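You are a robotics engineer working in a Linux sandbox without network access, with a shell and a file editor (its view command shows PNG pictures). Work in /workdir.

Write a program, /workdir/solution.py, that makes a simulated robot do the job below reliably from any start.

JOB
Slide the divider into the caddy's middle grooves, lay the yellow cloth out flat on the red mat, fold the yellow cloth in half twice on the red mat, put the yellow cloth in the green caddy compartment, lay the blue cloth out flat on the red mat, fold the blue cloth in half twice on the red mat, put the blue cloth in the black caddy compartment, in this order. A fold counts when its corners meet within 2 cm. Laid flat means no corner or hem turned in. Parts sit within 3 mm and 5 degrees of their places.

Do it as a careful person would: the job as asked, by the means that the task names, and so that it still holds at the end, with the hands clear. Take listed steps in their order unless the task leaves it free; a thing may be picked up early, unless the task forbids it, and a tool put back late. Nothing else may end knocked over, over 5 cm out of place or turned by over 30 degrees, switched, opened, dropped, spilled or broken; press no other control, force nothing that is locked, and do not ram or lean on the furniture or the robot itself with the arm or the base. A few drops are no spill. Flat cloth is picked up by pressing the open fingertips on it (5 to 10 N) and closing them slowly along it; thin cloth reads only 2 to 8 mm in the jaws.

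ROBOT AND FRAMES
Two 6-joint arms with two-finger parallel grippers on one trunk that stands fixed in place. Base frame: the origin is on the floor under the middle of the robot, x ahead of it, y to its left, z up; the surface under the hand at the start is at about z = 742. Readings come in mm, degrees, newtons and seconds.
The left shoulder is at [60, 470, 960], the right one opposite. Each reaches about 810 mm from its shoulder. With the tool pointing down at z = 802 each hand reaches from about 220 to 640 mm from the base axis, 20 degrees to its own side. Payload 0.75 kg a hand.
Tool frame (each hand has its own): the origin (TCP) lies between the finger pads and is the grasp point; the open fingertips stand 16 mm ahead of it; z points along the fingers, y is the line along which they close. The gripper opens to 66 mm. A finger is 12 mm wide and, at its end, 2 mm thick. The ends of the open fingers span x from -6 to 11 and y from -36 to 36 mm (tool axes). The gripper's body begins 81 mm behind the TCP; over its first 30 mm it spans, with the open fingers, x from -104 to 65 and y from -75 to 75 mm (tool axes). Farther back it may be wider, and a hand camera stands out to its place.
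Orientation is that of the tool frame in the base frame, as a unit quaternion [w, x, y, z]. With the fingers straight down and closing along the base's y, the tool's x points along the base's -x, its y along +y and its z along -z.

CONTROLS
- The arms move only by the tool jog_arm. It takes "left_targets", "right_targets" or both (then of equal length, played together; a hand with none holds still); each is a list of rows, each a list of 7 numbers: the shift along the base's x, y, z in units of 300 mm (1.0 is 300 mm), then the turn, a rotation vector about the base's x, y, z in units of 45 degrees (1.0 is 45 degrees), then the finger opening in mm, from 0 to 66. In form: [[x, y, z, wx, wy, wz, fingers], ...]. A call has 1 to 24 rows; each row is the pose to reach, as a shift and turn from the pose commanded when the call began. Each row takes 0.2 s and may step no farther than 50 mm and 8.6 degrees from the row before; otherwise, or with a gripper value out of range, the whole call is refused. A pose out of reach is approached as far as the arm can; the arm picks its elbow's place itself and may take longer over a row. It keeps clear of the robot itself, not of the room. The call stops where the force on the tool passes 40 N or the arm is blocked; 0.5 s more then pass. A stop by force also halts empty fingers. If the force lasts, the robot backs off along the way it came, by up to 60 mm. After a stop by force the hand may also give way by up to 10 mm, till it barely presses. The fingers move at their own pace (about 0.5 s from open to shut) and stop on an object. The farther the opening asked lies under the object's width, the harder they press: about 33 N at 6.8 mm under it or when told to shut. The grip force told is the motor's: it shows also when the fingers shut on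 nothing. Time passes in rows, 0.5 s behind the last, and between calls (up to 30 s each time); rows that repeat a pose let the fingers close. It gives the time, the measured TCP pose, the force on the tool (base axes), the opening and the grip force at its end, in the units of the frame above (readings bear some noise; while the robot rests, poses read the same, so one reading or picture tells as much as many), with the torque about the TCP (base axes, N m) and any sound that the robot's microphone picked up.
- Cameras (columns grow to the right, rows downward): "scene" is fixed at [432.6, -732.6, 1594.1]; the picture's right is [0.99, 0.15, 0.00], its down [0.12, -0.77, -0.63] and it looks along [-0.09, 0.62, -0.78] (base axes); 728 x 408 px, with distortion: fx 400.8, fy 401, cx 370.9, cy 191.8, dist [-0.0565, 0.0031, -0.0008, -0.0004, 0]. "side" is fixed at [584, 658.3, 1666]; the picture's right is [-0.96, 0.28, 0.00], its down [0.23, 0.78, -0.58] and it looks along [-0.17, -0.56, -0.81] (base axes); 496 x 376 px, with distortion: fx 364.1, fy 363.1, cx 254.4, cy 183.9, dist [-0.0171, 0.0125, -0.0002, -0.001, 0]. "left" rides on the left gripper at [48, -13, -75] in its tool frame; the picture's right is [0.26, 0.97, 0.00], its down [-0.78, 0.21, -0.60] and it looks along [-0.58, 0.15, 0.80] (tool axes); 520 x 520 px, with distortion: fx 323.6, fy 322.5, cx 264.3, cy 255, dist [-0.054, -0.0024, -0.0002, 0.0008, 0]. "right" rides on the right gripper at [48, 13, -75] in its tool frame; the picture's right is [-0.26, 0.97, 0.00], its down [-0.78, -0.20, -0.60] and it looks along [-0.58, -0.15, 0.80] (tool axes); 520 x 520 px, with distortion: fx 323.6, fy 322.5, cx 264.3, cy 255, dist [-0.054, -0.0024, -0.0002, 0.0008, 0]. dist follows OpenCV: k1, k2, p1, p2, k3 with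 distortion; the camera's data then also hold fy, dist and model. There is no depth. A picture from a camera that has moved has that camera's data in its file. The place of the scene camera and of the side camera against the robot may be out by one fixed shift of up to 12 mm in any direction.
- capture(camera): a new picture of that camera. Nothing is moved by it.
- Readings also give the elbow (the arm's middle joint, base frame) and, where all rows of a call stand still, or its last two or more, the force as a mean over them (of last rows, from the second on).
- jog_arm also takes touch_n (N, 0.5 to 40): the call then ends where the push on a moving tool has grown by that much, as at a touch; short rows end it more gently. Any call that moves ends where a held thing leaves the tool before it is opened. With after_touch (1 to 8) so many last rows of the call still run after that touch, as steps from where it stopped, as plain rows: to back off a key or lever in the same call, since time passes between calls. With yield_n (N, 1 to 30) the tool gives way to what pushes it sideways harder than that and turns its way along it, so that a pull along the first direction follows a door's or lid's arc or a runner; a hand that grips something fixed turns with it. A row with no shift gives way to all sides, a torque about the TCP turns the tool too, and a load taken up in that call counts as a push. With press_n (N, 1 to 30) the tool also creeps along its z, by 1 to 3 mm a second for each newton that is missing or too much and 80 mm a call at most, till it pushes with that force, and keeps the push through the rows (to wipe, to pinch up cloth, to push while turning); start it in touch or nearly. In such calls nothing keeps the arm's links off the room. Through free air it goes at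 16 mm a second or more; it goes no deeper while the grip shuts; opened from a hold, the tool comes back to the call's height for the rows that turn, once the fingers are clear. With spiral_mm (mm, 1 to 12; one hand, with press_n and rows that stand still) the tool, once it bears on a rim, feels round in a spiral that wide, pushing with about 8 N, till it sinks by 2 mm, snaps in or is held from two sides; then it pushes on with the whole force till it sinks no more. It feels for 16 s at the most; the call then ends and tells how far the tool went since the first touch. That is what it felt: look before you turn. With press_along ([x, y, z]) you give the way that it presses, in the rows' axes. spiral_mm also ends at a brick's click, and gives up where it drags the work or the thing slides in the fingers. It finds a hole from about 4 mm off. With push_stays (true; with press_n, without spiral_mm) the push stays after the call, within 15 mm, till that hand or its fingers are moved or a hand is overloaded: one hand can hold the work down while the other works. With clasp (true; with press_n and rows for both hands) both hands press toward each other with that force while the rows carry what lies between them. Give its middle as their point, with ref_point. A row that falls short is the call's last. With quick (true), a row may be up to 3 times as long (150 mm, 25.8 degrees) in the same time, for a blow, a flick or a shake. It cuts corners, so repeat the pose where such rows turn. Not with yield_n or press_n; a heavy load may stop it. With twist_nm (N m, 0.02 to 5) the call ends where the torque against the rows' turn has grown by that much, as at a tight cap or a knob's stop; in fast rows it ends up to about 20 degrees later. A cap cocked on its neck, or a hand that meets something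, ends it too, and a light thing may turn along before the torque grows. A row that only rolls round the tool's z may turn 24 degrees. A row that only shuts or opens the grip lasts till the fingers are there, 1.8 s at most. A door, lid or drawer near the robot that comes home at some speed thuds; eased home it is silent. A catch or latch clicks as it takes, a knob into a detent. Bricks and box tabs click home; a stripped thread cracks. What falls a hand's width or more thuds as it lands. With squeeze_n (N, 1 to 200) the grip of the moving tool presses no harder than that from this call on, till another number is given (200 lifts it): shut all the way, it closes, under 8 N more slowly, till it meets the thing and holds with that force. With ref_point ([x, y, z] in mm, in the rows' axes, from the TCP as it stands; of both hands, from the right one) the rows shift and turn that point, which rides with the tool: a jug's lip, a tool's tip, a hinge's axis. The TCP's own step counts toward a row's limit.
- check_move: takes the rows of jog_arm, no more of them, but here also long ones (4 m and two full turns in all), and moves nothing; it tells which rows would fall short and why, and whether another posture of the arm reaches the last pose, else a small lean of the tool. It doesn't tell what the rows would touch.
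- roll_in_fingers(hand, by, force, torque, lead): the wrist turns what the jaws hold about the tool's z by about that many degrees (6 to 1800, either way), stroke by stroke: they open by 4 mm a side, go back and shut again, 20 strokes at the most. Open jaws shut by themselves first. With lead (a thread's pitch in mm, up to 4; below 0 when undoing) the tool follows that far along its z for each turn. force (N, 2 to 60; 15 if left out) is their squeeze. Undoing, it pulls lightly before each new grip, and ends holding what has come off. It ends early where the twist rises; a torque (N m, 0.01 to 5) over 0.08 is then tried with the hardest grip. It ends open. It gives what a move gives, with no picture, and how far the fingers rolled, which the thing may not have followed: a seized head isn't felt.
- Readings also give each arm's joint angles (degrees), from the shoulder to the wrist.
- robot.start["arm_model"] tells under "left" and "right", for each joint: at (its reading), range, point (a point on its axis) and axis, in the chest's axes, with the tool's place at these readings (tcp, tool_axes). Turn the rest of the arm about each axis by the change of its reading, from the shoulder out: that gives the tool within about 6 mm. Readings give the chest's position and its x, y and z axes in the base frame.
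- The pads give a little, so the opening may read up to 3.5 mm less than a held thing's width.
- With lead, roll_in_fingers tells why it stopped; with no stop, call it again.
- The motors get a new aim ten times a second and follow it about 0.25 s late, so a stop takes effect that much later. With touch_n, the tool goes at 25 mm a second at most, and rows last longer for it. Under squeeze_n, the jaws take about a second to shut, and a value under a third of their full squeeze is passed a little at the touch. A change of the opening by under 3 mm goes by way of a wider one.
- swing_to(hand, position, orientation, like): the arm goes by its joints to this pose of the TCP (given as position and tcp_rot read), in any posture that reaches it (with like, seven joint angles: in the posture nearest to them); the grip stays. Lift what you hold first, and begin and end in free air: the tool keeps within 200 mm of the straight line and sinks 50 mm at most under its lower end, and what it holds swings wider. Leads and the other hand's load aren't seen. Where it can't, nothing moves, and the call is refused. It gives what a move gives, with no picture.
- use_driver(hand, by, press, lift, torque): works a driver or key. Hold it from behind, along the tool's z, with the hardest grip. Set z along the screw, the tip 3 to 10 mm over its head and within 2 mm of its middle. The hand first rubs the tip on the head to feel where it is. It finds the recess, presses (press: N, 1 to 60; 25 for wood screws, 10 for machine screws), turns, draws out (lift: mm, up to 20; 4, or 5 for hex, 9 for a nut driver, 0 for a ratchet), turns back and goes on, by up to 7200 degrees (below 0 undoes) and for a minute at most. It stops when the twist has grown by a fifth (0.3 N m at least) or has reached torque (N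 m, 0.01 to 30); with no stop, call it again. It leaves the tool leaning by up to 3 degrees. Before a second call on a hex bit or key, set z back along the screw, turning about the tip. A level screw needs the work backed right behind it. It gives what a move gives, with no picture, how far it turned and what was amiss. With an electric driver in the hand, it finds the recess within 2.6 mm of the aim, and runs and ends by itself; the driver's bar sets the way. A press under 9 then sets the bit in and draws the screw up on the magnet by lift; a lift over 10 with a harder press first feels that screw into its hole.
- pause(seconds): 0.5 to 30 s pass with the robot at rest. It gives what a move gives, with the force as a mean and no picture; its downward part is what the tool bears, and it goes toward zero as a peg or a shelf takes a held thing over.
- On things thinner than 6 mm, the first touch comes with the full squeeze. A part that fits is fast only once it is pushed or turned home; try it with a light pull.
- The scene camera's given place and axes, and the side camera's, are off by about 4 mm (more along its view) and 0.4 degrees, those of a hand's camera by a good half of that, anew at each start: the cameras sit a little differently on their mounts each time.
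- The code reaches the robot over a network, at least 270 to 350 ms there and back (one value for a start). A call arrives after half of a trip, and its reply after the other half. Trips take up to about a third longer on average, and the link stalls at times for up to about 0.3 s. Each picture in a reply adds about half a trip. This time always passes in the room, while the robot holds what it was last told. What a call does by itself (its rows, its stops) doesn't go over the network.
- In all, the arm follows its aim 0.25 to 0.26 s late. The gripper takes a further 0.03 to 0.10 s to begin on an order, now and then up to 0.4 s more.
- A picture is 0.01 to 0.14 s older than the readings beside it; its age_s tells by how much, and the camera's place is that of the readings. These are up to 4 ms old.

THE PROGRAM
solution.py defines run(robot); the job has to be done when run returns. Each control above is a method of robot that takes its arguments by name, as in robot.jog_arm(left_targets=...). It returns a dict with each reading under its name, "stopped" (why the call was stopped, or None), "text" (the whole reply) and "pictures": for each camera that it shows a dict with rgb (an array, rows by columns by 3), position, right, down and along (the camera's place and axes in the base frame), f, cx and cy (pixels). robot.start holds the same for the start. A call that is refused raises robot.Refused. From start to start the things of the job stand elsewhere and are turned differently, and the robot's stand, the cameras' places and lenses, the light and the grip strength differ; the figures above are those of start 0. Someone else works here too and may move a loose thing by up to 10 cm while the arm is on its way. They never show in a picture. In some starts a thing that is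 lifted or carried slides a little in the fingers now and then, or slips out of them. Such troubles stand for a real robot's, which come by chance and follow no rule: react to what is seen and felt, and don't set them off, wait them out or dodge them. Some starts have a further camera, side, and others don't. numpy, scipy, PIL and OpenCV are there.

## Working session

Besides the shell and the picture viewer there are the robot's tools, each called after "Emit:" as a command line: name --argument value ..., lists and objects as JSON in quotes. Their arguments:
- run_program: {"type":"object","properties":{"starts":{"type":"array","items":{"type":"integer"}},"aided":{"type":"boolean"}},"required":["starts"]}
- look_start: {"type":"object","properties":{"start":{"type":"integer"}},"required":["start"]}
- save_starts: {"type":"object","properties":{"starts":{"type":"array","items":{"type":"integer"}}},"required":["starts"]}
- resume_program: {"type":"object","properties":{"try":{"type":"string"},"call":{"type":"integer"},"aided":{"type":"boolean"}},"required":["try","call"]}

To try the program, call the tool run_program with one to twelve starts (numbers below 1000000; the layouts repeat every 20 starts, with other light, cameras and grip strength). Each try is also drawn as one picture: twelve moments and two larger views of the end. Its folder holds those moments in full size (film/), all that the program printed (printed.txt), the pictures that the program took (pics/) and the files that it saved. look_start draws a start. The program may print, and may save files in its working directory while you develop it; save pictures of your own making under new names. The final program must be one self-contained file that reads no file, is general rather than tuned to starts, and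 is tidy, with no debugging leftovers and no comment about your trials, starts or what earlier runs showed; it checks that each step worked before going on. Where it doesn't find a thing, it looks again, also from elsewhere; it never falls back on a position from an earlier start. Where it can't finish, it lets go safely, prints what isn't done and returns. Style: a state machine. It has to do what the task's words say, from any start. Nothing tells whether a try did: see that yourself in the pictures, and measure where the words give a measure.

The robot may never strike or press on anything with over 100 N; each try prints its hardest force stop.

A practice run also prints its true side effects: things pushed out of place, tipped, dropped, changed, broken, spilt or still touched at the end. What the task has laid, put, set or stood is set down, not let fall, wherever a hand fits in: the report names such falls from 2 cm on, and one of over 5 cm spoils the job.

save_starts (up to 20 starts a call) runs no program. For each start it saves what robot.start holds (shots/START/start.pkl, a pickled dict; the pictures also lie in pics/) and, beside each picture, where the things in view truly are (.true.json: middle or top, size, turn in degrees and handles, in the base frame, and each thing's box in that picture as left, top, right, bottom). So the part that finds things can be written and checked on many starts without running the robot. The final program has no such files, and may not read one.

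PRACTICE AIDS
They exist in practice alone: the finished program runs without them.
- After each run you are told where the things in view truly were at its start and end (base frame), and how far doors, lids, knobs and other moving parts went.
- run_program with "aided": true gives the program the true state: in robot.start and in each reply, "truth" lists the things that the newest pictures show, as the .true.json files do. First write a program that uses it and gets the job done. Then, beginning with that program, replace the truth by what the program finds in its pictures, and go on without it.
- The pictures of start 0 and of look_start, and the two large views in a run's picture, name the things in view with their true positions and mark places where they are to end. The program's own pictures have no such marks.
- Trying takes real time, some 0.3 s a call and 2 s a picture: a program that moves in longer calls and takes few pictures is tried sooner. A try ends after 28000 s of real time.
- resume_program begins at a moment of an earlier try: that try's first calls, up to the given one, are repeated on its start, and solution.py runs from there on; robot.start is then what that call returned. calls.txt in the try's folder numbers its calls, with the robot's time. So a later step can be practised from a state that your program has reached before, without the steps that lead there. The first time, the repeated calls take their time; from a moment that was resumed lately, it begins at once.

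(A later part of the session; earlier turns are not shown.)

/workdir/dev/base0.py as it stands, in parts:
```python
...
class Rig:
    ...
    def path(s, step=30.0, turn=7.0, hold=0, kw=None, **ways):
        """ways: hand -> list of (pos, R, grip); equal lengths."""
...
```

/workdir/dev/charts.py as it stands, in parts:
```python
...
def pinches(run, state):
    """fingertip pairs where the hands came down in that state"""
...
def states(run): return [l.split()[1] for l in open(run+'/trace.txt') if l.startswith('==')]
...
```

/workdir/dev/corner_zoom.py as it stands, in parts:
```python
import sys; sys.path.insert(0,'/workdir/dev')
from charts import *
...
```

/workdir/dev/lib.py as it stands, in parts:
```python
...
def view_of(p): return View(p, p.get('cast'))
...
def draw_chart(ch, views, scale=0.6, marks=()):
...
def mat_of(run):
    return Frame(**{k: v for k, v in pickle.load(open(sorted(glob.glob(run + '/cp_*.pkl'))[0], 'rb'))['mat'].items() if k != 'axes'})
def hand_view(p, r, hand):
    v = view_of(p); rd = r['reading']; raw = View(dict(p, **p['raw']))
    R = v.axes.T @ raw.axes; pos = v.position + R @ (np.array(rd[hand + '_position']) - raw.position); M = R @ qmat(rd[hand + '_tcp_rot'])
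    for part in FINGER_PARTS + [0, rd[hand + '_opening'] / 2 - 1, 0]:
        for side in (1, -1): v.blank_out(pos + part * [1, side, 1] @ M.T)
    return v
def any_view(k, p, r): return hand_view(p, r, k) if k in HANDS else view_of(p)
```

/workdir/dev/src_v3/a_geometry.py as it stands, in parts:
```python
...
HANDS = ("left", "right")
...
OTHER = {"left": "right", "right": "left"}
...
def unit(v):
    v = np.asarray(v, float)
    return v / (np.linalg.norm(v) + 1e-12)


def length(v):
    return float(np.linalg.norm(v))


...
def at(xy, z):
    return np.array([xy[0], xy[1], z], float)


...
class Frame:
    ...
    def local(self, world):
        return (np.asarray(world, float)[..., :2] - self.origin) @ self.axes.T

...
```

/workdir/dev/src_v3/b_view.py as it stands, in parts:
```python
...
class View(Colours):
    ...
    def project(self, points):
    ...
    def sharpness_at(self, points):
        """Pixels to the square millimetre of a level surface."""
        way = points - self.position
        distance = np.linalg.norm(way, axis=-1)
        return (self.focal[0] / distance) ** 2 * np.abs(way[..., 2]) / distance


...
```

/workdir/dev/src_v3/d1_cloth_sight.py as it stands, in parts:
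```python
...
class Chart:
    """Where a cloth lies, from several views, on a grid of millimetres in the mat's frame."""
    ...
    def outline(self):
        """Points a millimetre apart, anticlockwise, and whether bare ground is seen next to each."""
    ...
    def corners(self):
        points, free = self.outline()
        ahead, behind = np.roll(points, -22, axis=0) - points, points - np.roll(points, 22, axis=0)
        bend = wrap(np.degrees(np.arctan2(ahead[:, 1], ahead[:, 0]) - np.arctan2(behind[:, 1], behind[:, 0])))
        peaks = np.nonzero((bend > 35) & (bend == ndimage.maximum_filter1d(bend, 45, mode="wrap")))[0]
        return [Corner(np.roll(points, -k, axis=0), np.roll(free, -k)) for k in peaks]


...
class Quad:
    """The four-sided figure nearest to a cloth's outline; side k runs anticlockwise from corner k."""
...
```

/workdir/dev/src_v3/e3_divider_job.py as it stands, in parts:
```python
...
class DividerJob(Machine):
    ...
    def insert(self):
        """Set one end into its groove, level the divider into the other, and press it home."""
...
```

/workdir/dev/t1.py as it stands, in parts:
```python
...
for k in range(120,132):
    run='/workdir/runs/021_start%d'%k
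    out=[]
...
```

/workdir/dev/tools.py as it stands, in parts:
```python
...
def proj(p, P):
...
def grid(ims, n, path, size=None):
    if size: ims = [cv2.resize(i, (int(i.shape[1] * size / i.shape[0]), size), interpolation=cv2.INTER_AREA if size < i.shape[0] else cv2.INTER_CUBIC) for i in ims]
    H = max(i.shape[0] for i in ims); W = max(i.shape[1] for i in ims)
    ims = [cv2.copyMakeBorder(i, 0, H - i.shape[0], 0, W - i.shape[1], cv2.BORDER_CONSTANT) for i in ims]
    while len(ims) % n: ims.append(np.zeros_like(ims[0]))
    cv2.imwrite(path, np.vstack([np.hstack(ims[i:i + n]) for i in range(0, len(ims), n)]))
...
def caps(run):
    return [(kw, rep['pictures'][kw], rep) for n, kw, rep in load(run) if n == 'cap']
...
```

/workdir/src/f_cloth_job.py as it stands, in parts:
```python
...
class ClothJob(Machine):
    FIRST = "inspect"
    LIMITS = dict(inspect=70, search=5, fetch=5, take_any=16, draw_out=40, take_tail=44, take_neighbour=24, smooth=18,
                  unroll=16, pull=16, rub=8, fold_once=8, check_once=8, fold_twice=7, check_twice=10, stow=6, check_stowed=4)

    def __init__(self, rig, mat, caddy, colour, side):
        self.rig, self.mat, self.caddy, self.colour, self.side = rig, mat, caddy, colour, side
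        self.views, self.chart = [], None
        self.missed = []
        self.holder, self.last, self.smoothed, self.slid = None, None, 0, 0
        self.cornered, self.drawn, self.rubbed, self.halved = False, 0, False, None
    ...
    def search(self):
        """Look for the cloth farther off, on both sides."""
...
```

View /workdir/pics/o.png

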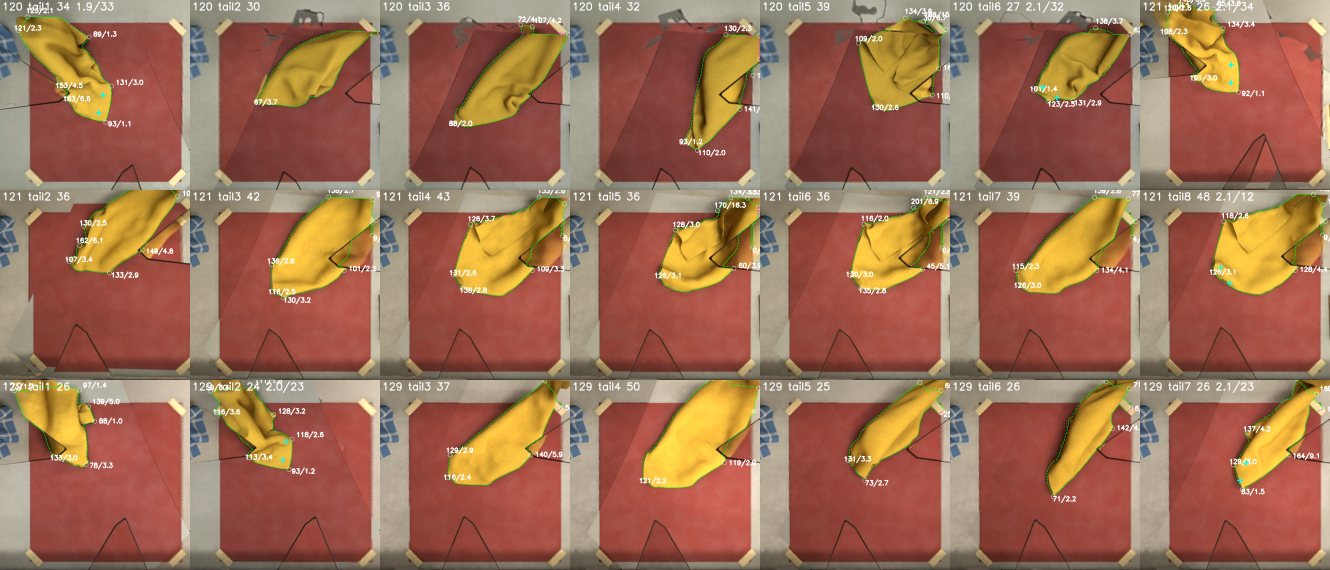

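```bash
cd /workdir/dev; cat > t2.py <<'E'
import sys; sys.path.insert(0,'/workdir/dev')
from lib import *
import re
ims=[]
for k in (120,121,122,124,125,126,128,129,130,131,123):
    run='/workdir/runs/021_start%d'%k
    for c,p,r in caps(run):
        if 'hang' in r['tag'] and 'y:draw_out2' in r['tag']:
            h=max(HANDS,key=lambda h:r['reading'][h+'_position'][2]); pos=np.array(r['reading'][h+'_position'])
            u,v=proj(p,[pos-[0,0,220]])[0]; s=int(210*p['f']/np.linalg.norm(pos-[0,0,220]-p['position']))
            im=cv2.getRectSubPix(p['rgb'][:,:,::-1].copy(),(int(1.4*s),2*s),(float(u),float(v))); im=cv2.resize(im,(224,320),interpolation=cv2.INTER_CUBIC)
            cv2.putText(im,'%d %s'%(k,c),(5,20),0,0.6,(0,255,0),2); ims.append(im)
grid(ims,7,'/workdir/pics/o.png')
E
rm -f ../pics/o.png; python3 t2.py; cat corner_zoom.py
```

```text
import sys; sys.path.insert(0,'/workdir/dev')
from charts import *
# corner_zoom.py RUN "[starts]" stateRegex cornerIndex cam
ims=[]
for k in eval(sys.argv[2]):
    run='/workdir/runs/%s_start%d'%(sys.argv[1],k); C=caps(run)
    for st in states(run):
        if not re.search(sys.argv[3],st): continue
        ps=[(c,p) for c,p,r in C if r['tag'].startswith(st+' ') and 'see' in r['tag']]
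        if not ps: continue
        ch=Chart(mat_of(run),'yellow' if st[0]=='y' else 'blue',[view_of(p) for c,p in ps]); xy=Quad(ch).corners[int(sys.argv[4])]
        for c,p in ps:
            if c==sys.argv[5]:
                u,v=view_of(p).project(np.array([at(xy,743)]))[0]
                im=cv2.resize(cv2.getRectSubPix(p['rgb'][:,:,::-1].copy(),(100,100),(float(u),float(v))),(300,300),interpolation=cv2.INTER_CUBIC)
                cv2.putText(im,'%d %s'%(k,st[2:]),(5,20),0,0.6,(0,255,0),2); ims.append(im)
grid(ims,6,'/workdir/pics/o.png')
```

View /workdir/pics/o.png

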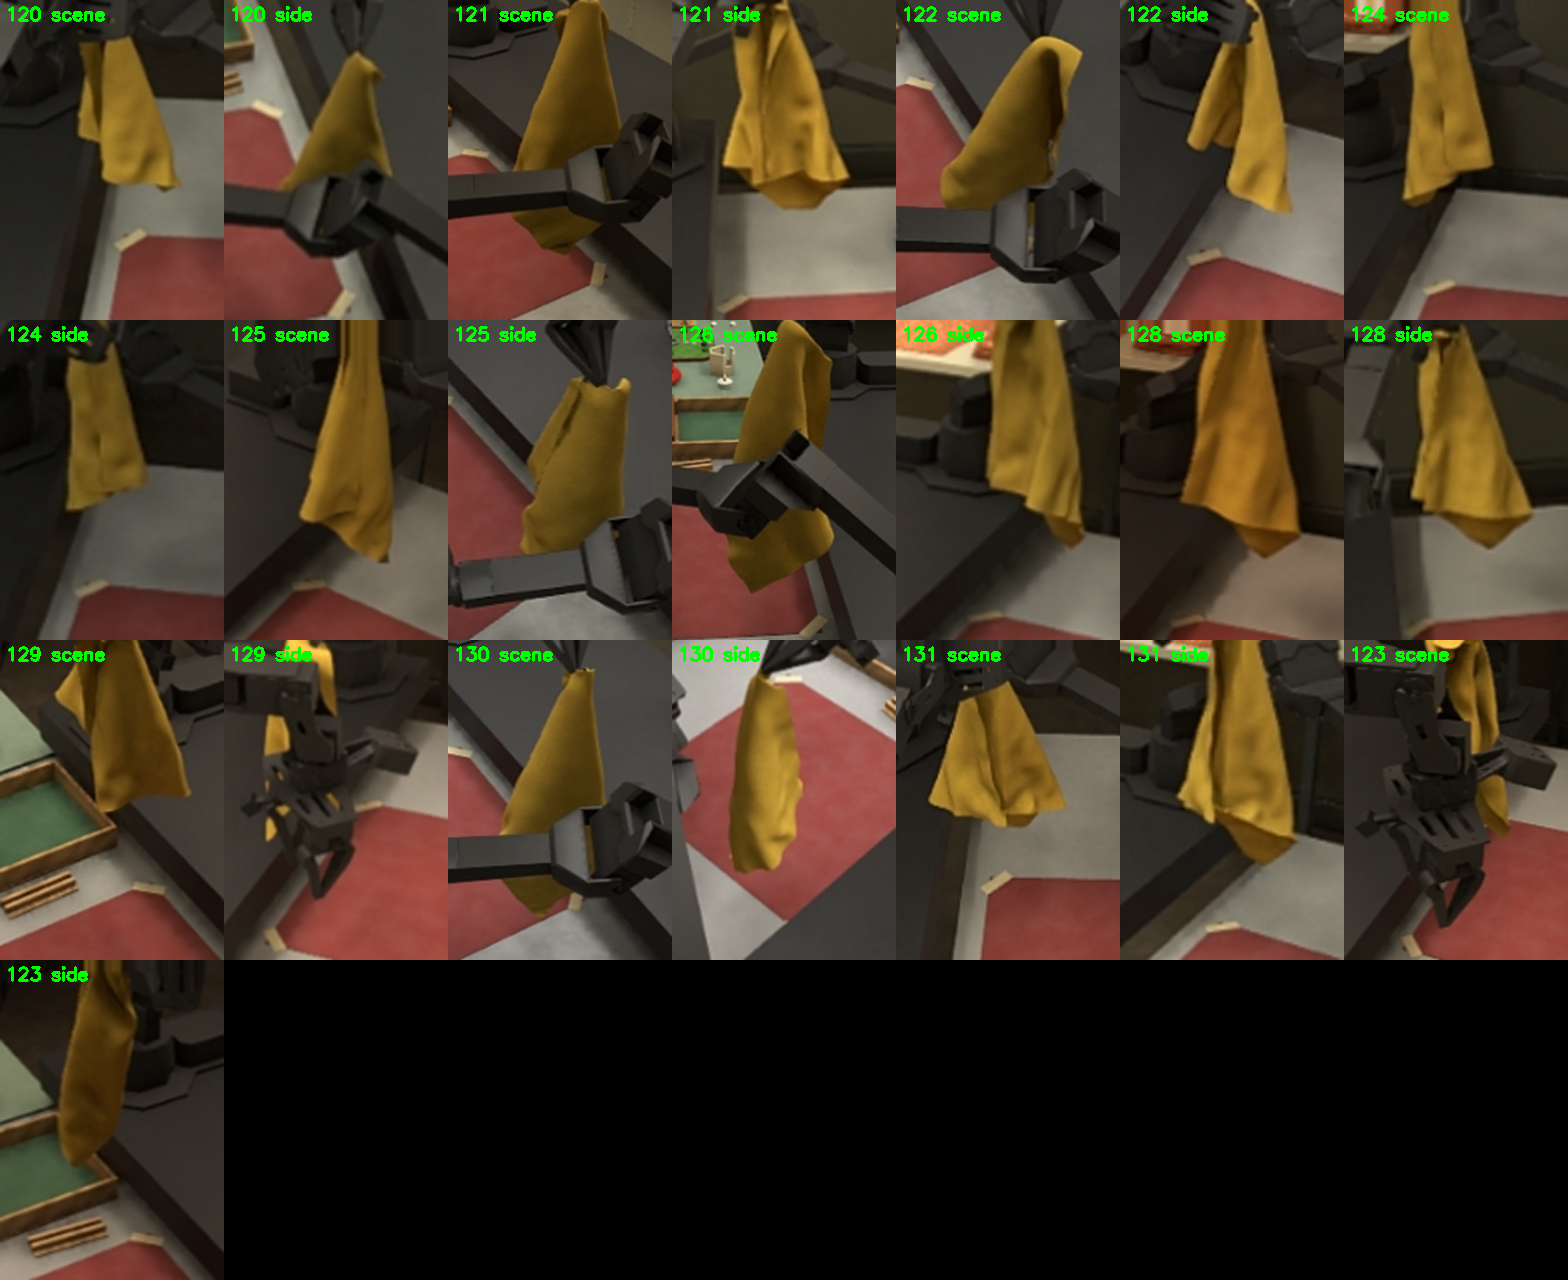

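```bash
cd /workdir/dev; cat > t3.py <<'E'
import sys; sys.path.insert(0,'/workdir/dev')
from charts import *
ims=[]
for k in (120,121,122,126,128,129,130,131):
    run='/workdir/runs/021_start%d'%k
    marks,ops=pinches(run,'y:take_any1')
    for c,p,r in caps(run):
        if r['tag'].startswith('y:take_any1 '):
            im=p['rgb'][:,:,::-1].copy(); v=view_of(p)
            for m in marks:
                u=v.project(np.array([at(m,745)]))[0]; cv2.drawMarker(im,(int(u[0]),int(u[1])),(255,255,0),0,14,2)
            cv2.putText(im,'%d %s'%(k,ops),(5,20),0,0.7,(0,255,0),2); ims.append(im)
grid(ims,4,'/workdir/pics/o.png',400)
E
rm -f ../pics/o.png; python3 t3.py
```

```text
(no output)
```

View /workdir/pics/o.png

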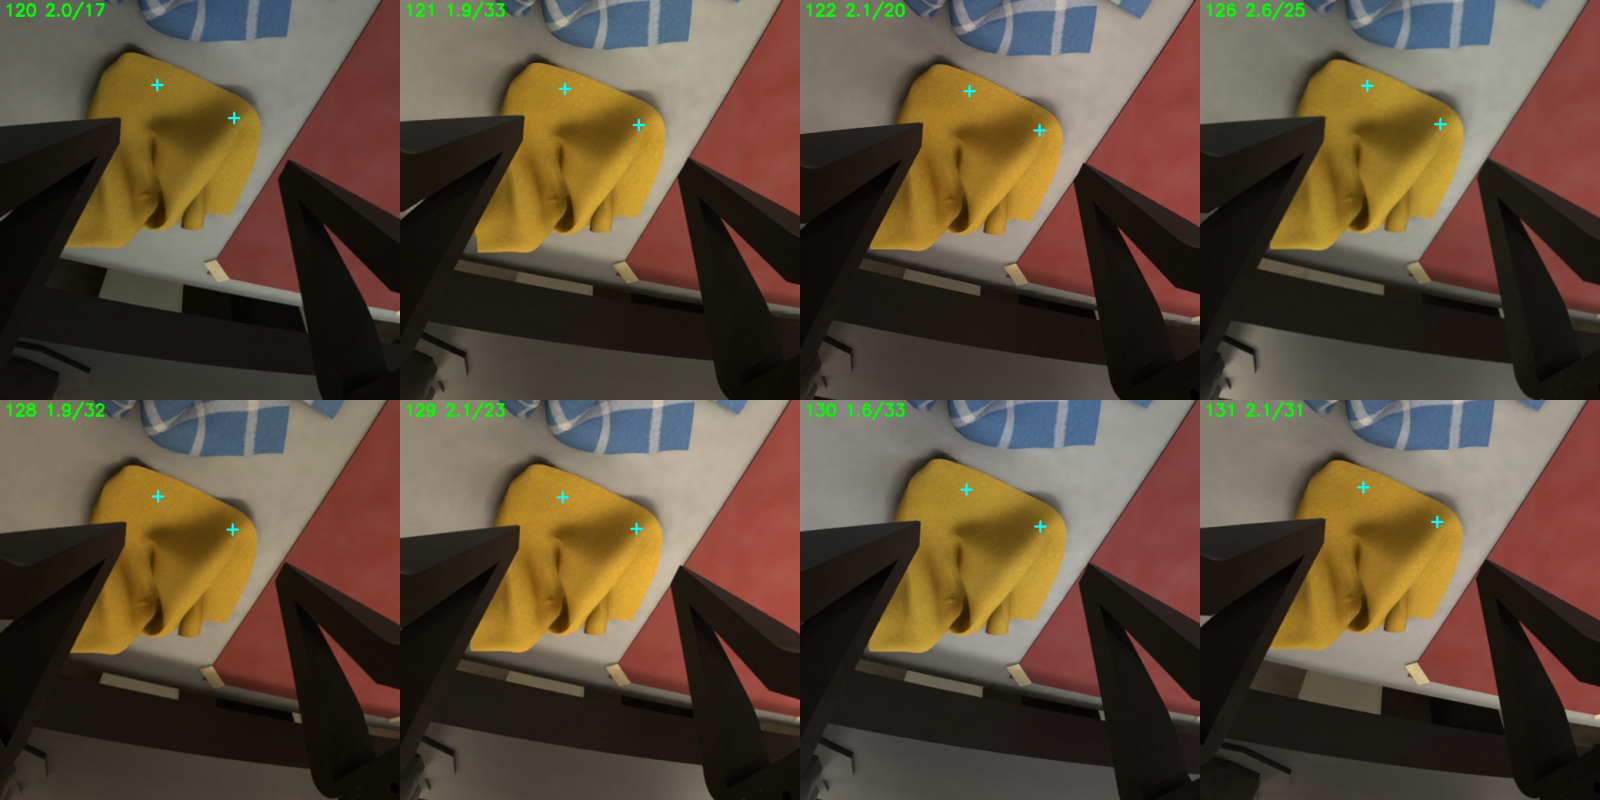

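```bash
cd /workdir/dev; cat > t4.py <<'E'
import sys; sys.path.insert(0,'/workdir/dev')
from charts import *
ims=[]
for k,st in ((120,'y:inspect1'),(128,'b:inspect1')):
    run='/workdir/runs/021_start%d'%k
    ps=[(c,p,r) for c,p,r in caps(run) if r['tag'].startswith(st+' ')]
    print([(c,r['tag']) for c,p,r in ps])
    vs=[any_view(*x) for x in ps[-3:]]
    ch=Chart(mat_of(run),'yellow' if st[0]=='y' else 'blue',vs)
    for c in ch.corners(): print(c.tip, ch.mat.local(c.tip), round(c.angle), round(c.doubt,2), round(c.bluntness,1), [round(length(e-c.tip)) for e in c.runs])
    im=draw_chart(ch,vs,1.0); x0=int(ch.HIGH[0]-1-ch.mat.local(ch.middle)[0]); y0=int(ch.HIGH[1]-1-ch.mat.local(ch.middle)[1])
    ims.append(cv2.resize(cv2.getRectSubPix(im,(300,300),(y0,x0)),(750,750),interpolation=cv2.INTER_CUBIC))
    p=ps[-3][1]; u=view_of(p).project(np.array([at(ch.middle,750)]))[0]
    ims.append(cv2.resize(cv2.getRectSubPix(p['rgb'][:,:,::-1].copy(),(280,280),(float(u[0]),float(u[1]))),(750,750),interpolation=cv2.INTER_CUBIC))
grid(ims,2,'/workdir/pics/o.png')
E
rm -f ../pics/o.png; python3 t4.py
```

```text
[('left', 'y:inspect1 see'), ('right', 'y:inspect1 see'), ('scene', 'y:inspect1 '), ('side', 'y:inspect1 '), ('left', 'y:inspect1 see'), ('scene', 'y:inspect1 see'), ('side', 'y:inspect1 see')]
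[337.56 322.25] [-115.78  252.89] 153 3.96 3.2 [26, 113]
[364.24 287.57] [-89.08 218.23] 118 3.81 9.6 [103, 29]
[480.04 311.79] [ 26.7  242.53] 106 2.15 5.3 [111, 80]
[480.42 422.7 ] [ 27.01 353.44] 107 2.14 5.1 [65, 112]
[344.62 489.31] [-108.84  419.95] 101 1.7 4.7 [42, 46]
[308.69 476.95] [-144.77  407.57] 116 2.46 4.7 [85, 39]
[('left', 'b:inspect1 see'), ('right', 'b:inspect1 see'), ('scene', 'b:inspect1 '), ('side', 'b:inspect1 '), ('left', 'b:inspect1 see'), ('scene', 'b:inspect1 see'), ('side', 'b:inspect1 see')]
[467.86 245.67] [ 71.16 254.55] 118 3.08 6.8 [30, 84]
[506.94 216.4 ] [110.19 225.22] 90 1.6 6.3 [71, 31]
[600.64 239.79] [203.93 248.45] 83 3.07 10.8 [48, 28]
[652.93 352.95] [256.4  361.53] 119 2.27 3.2 [54, 99]
[540.09 411.41] [143.66 420.17] 136 4.54 6.0 [22, 81]
[446.71 372.6 ] [ 50.22 381.51] 114 2.86 6.6 [40, 41]
[440.69 314.76] [ 44.1  323.68] 149 5.0 8.2 [78, 39]
```

View /workdir/pics/o.png

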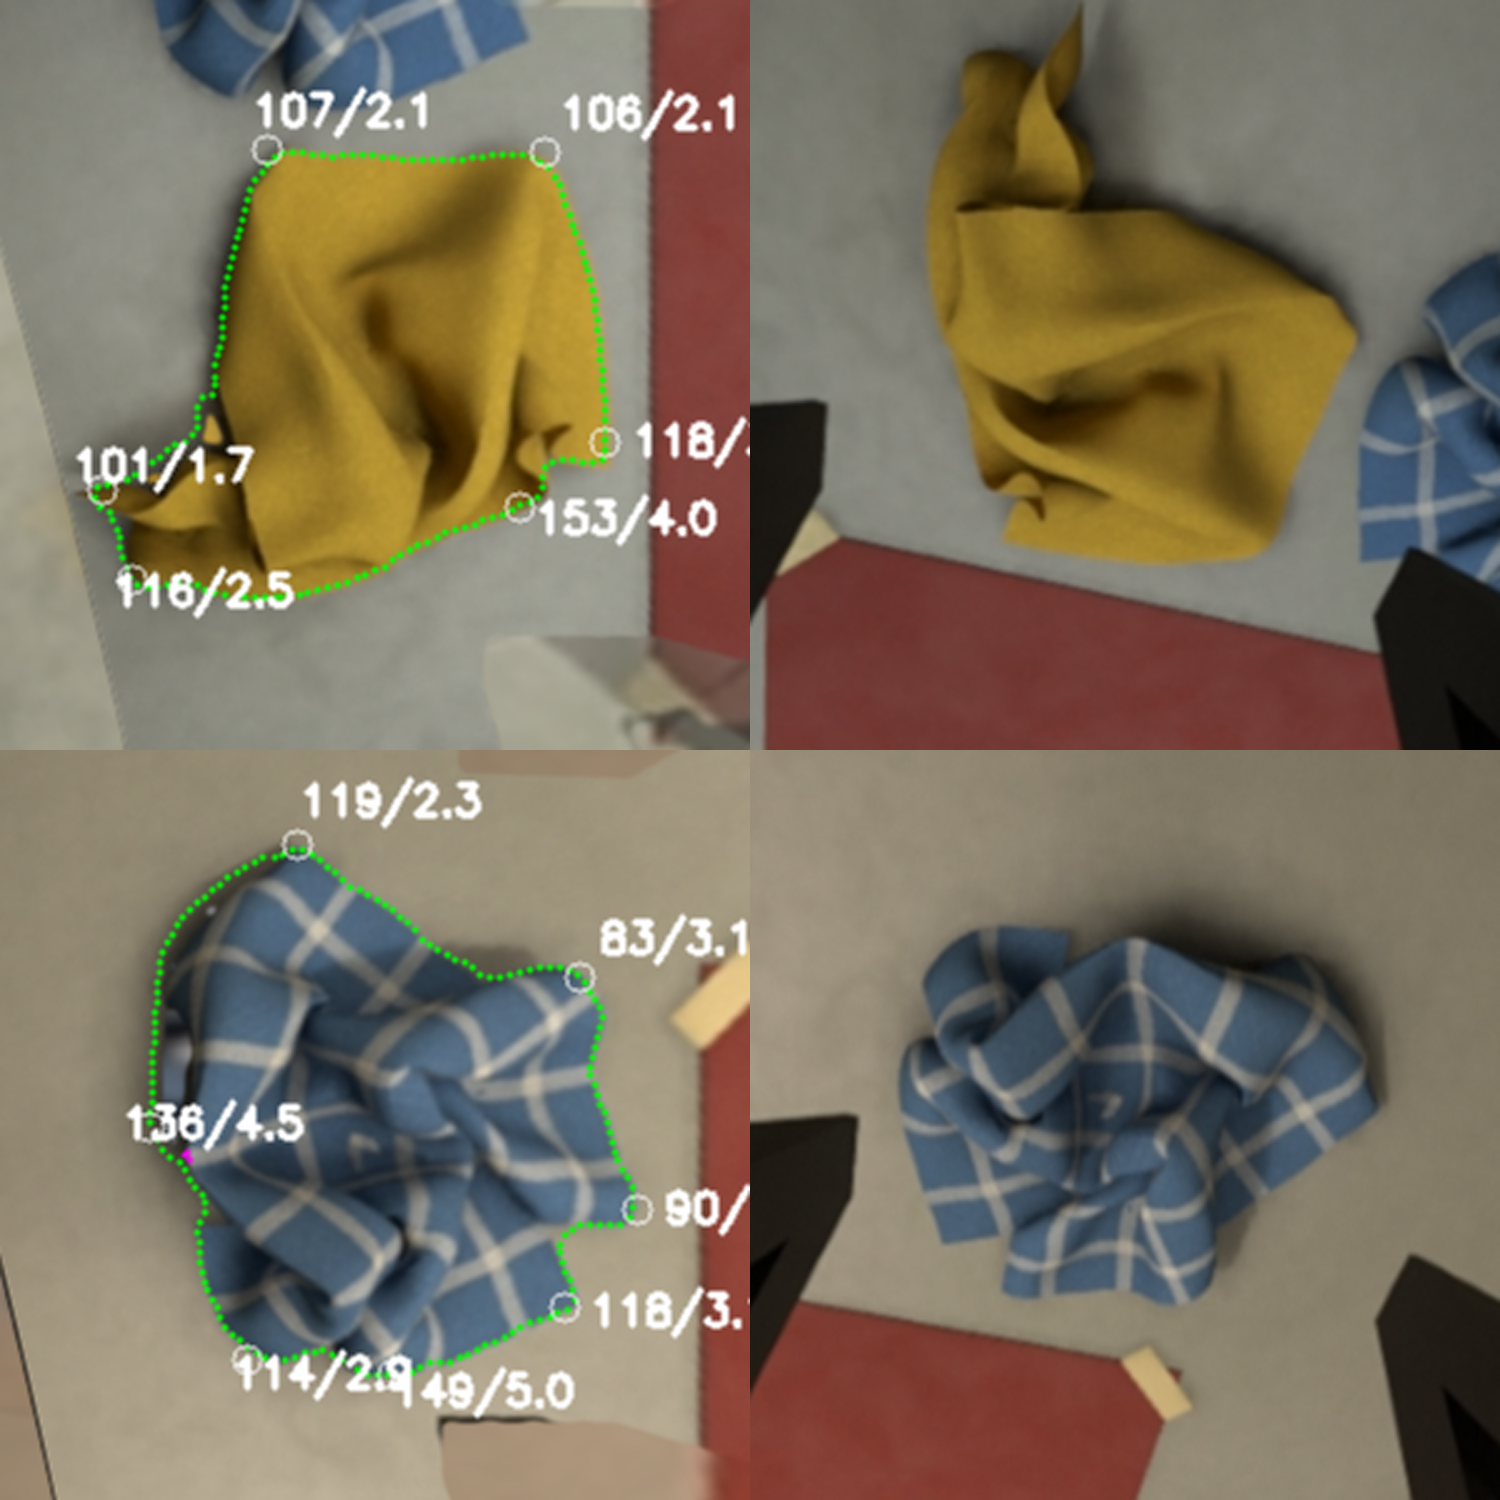

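```bash
cd /workdir/dev; cat > ears.py <<'E'
import sys; sys.path.insert(0,'/workdir/dev')
from charts import *
# ears.py RUN "[starts]" stateRegex ncols : the worst corner in the nearest camera
ims=[]
for k in eval(sys.argv[2]):
    run='/workdir/runs/%s_start%d'%(sys.argv[1],k); C=caps(run); prev=''
    for st in states(run):
        last,prev=prev,st
        if not re.search(sys.argv[3],st): continue
        ps=[(c,p) for c,p,r in C if r['tag'].startswith(st+' ') and 'see' in r['tag'] and c in HANDS]
        if not ps: continue
        ch=Chart(mat_of(run),'yellow' if st[0]=='y' else 'blue',[view_of(p) for c,p in ps])
        if ch.area<83000: continue
        q=Quad(ch); w=q.missing.argmax(); xy=q.corners[w]
        c,p=max(ps,key=lambda cp: view_of(cp[1]).sharpness_at(at(xy,743)))
        u,v=view_of(p).project(np.array([at(xy+20*unit(ch.middle-xy),743)]))[0]
        im=cv2.resize(cv2.getRectSubPix(p['rgb'][:,:,::-1].copy(),(80,80),(float(u),float(v))),(260,260),interpolation=cv2.INTER_CUBIC)
        cv2.putText(im,'%d %s c%d m%.0f'%(k,last[2:],w,q.missing[w]),(5,20),0,0.6,(0,255,0),2); ims.append(im)
grid(ims,int(sys.argv[4]),'/workdir/pics/o.png')
E
rm -f ../pics/o.png; python3 ears.py 021 "[120,121,129,128,126]" inspect 6
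```

```text
(no output)
```

View /workdir/pics/o.png

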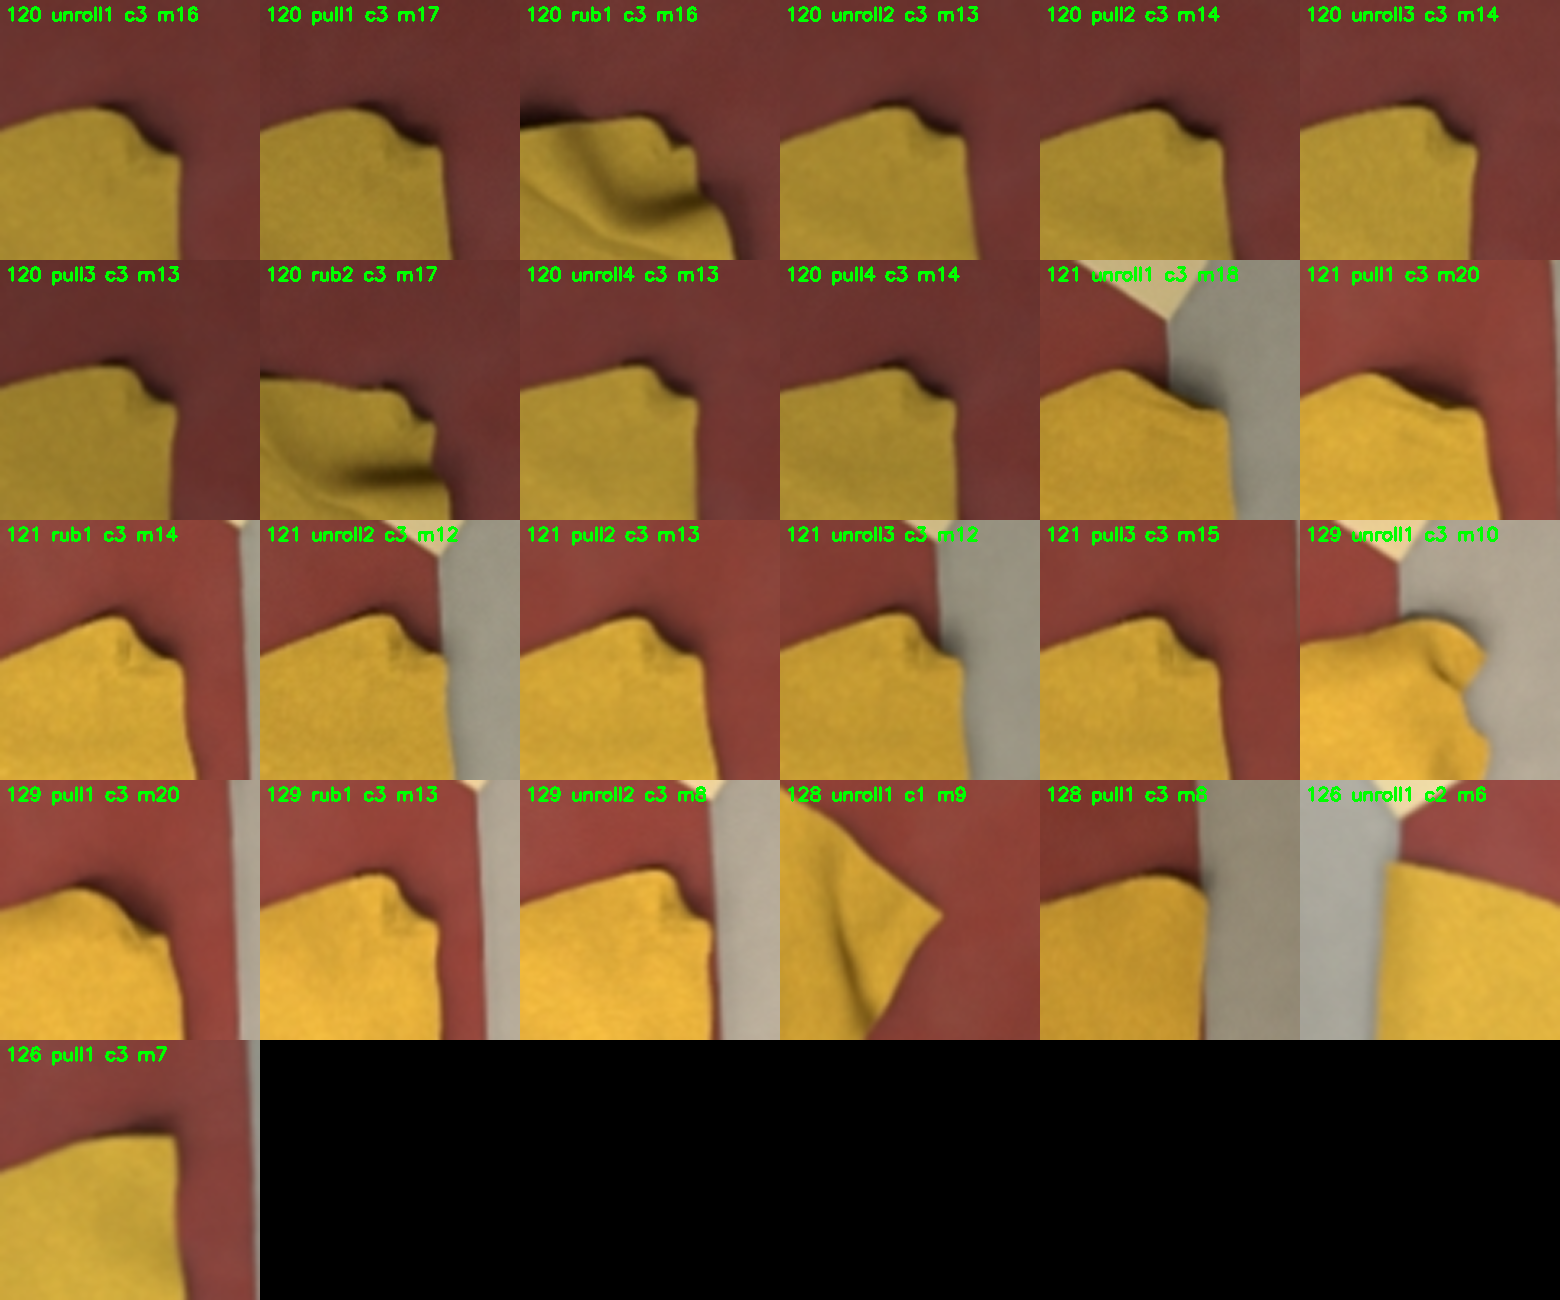

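```bash
cd /workdir/dev; cat > t5.py <<'E'
import sys; sys.path.insert(0,'/workdir/dev')
from charts import *
ims=[]
for k in eval(sys.argv[2]):
    run='/workdir/runs/%s_start%d'%(sys.argv[1],k); C=caps(run)
    for st in states(run):
        if not re.search(sys.argv[3],st): continue
        marks,ops=pinches(run,st)
        if not marks: continue
        ps=[(c,p) for c,p,r in C if r['tag'].startswith(st+' ') and 'take' in r['tag'].split()[1] and c in HANDS]
        if not ps: continue
        c,p=ps[0]; v=view_of(p); im=p['rgb'][:,:,::-1].copy()
        for m in marks:
            u=v.project(np.array([at(m,744)]))[0]; cv2.drawMarker(im,(int(u[0]),int(u[1])),(255,255,0),0,7,1)
        u=v.project(np.array([at(np.mean(marks[:2],axis=0),744)]))[0]
        im=cv2.resize(cv2.getRectSubPix(im,(220,220),(float(u[0]),float(u[1]))),(264,264),interpolation=cv2.INTER_CUBIC)
        cv2.putText(im,'%d %s'%(k,st[7:]),(5,20),0,0.6,(0,255,0),2); ims.append(im)
grid(ims,6,'/workdir/pics/o.png')
E
rm -f ../pics/o.png; python3 t5.py 021 "[120,121,122,126,128,129,125,131]" take_tail
```

```text
(no output)
```

View /workdir/pics/o.png

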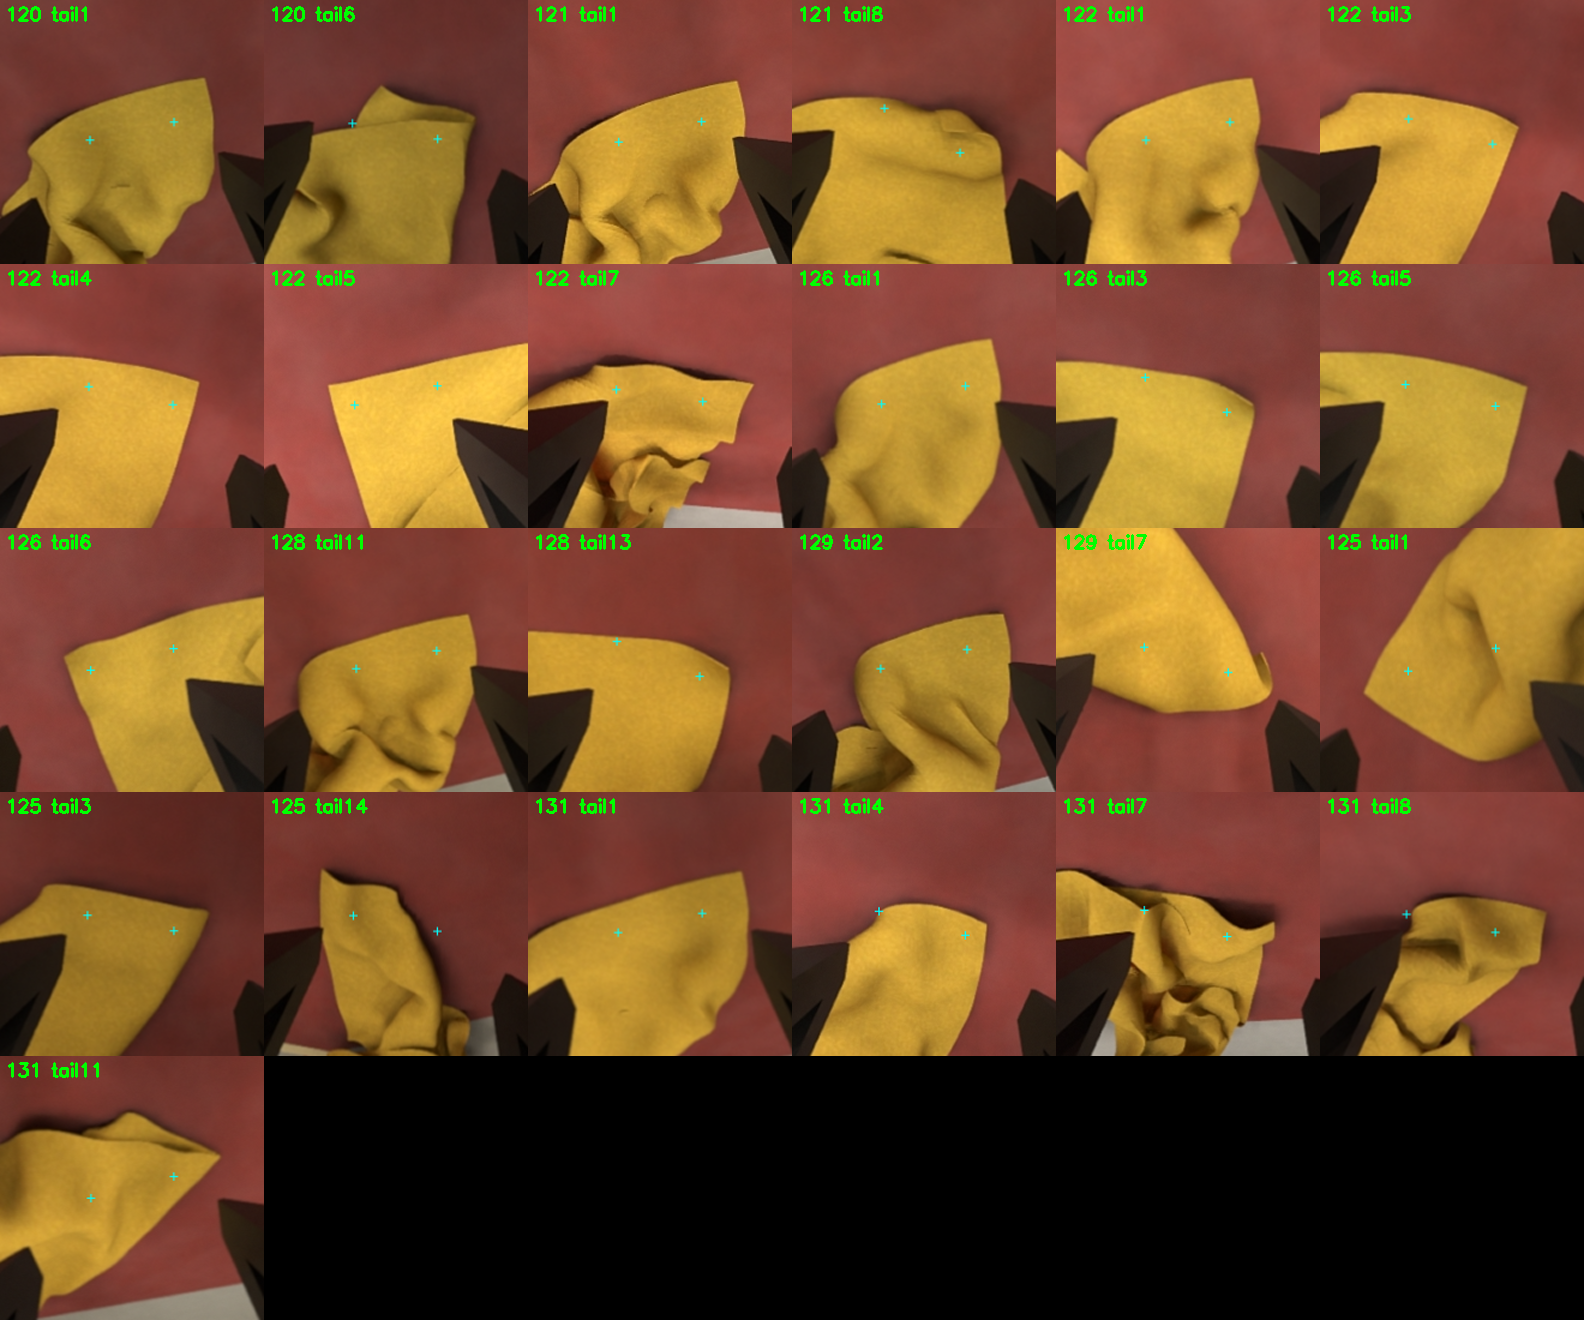

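```bash
cd /workdir/dev; cat > t6.py <<'E'
import sys; sys.path.insert(0,'/workdir/dev')
from charts import *
ims=[]
for k in eval(sys.argv[2]):
    run='/workdir/runs/%s_start%d'%(sys.argv[1],k); C=caps(run)
    for st in states(run):
        if not re.search(sys.argv[3],st): continue
        ps=[(c,p,r) for c,p,r in C if r['tag'].startswith(st+' ') and 'see' in r['tag']]
        if not ps: continue
        ch=Chart(mat_of(run),'yellow' if st[0]=='y' else 'blue',[any_view(*x) for x in ps])
        if ch.area<3000: continue
        c,p,r=ps[0]; anchor=np.array(r['reading'][OTHER[c]+'_position'])[:2]; o=ch.outline()[0]; tip=o[np.linalg.norm(o-anchor,axis=1).argmax()]
        v=view_of(p); im=p['rgb'][:,:,::-1].copy()
        u=v.project(np.array([at(tip+25*unit(anchor-tip),744)]))[0]
        im=cv2.resize(cv2.getRectSubPix(im,(120,120),(float(u[0]),float(u[1]))),(240,240),interpolation=cv2.INTER_CUBIC)
        cv2.putText(im,'%d %s %d'%(k,st[7:],length(tip-anchor)),(5,20),0,0.6,(0,255,0),2); ims.append(im)
grid(ims,6,'/workdir/pics/o.png')
E
rm -f ../pics/o.png; python3 t6.py 021 "[120,121,129,130]" 'take_tail([2-9]|1[0-3])$'
```

```text
(no output)
```

View /workdir/pics/o.png

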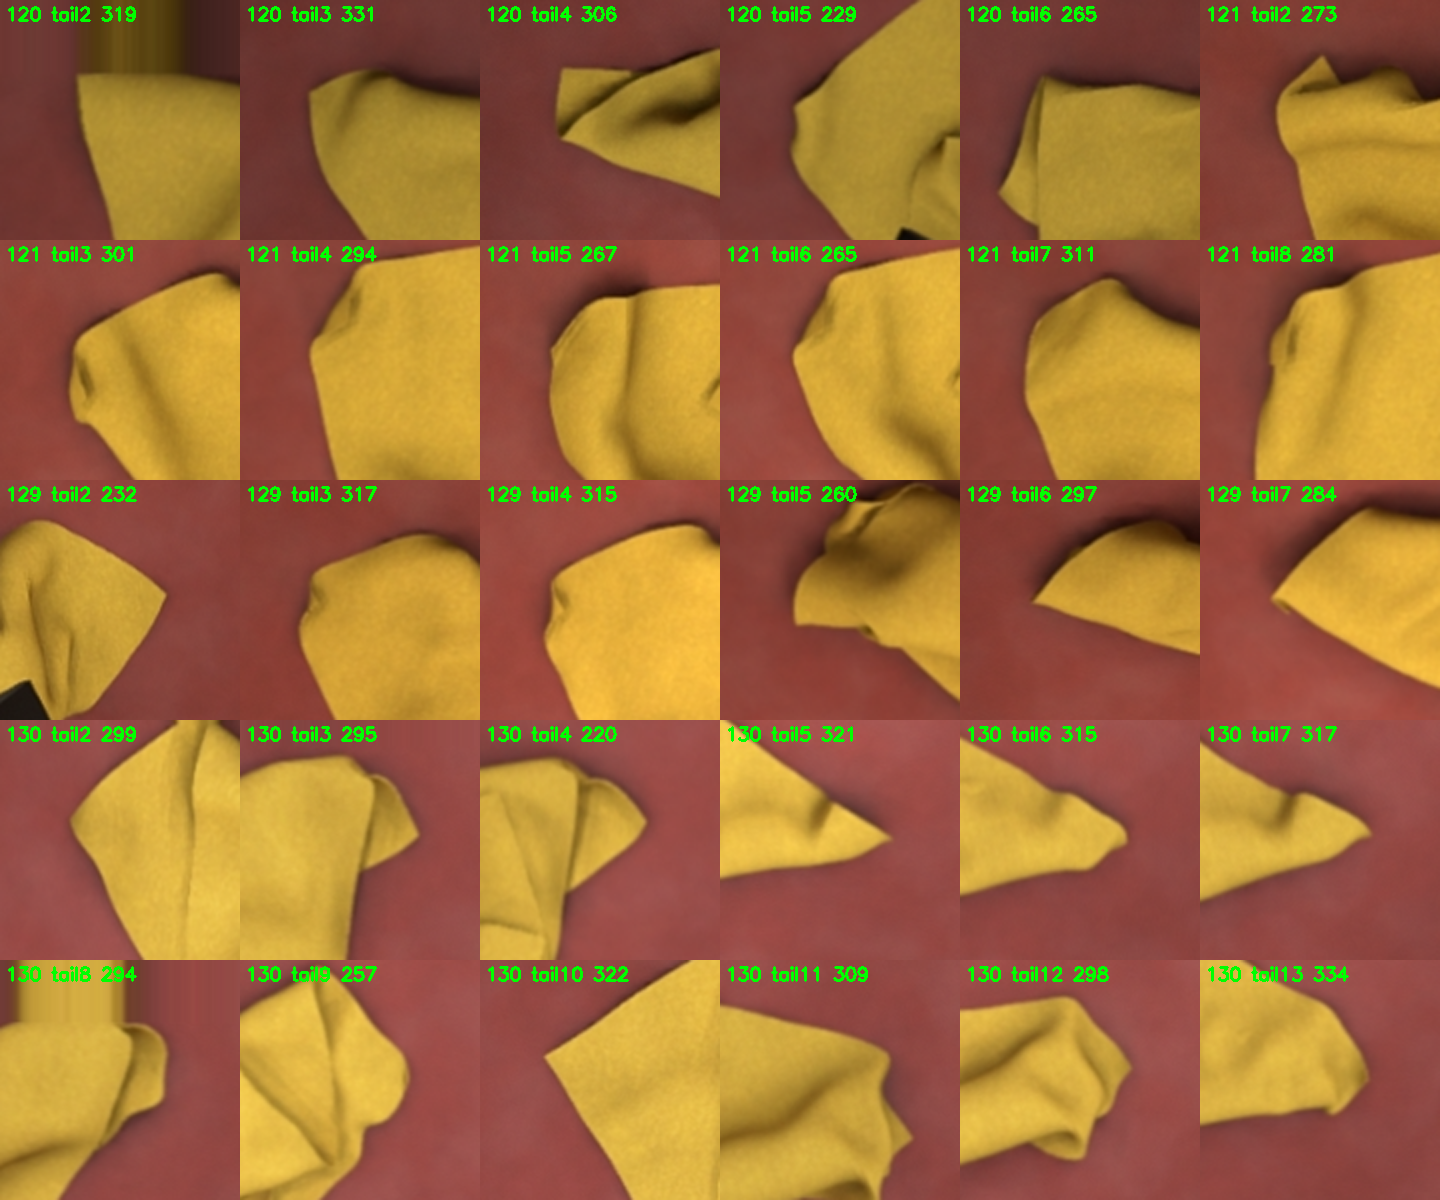

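```bash
cd /workdir/dev; cat > t7.py <<'E'
import sys; sys.path.insert(0,'/workdir/dev')
from charts import *
ims=[]
for R,ks in (('021',[122,124,125,126,128,131]),('020',range(108,120))):
  for k in ks:
    run='/workdir/runs/%s_start%d'%(R,k); C=caps(run); n=0; first=None
    for st in states(run):
        if 'neighbour' in st: break
        if 'take_tail' not in st: continue
        ps=[(c,p,r) for c,p,r in C if r['tag'].startswith(st+' ') and 'see' in r['tag']]
        if not ps: continue
        c,p,r=ps[0]; first=first or c
        if c==first or n>=3: continue
        ch=Chart(mat_of(run),'yellow' if st[0]=='y' else 'blue',[any_view(*x) for x in ps])
        if ch.area<3000: continue
        n+=1
        anchor=np.array(r['reading'][OTHER[c]+'_position'])[:2]; o=ch.outline()[0]; tip=o[np.linalg.norm(o-anchor,axis=1).argmax()]
        v=view_of(p); im=p['rgb'][:,:,::-1].copy()
        u=v.project(np.array([at(tip+25*unit(anchor-tip),744)]))[0]
        im=cv2.resize(cv2.getRectSubPix(im,(120,120),(float(u[0]),float(u[1]))),(190,190),interpolation=cv2.INTER_CUBIC)
        cv2.putText(im,'%d %s %d'%(k,st[7:],length(tip-anchor)),(5,20),0,0.55,(0,255,0),2); ims.append(im)
grid(ims,8,'/workdir/pics/o.png')
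E
rm -f ../pics/o.png; python3 t7.py
```

```text
(no output)
```

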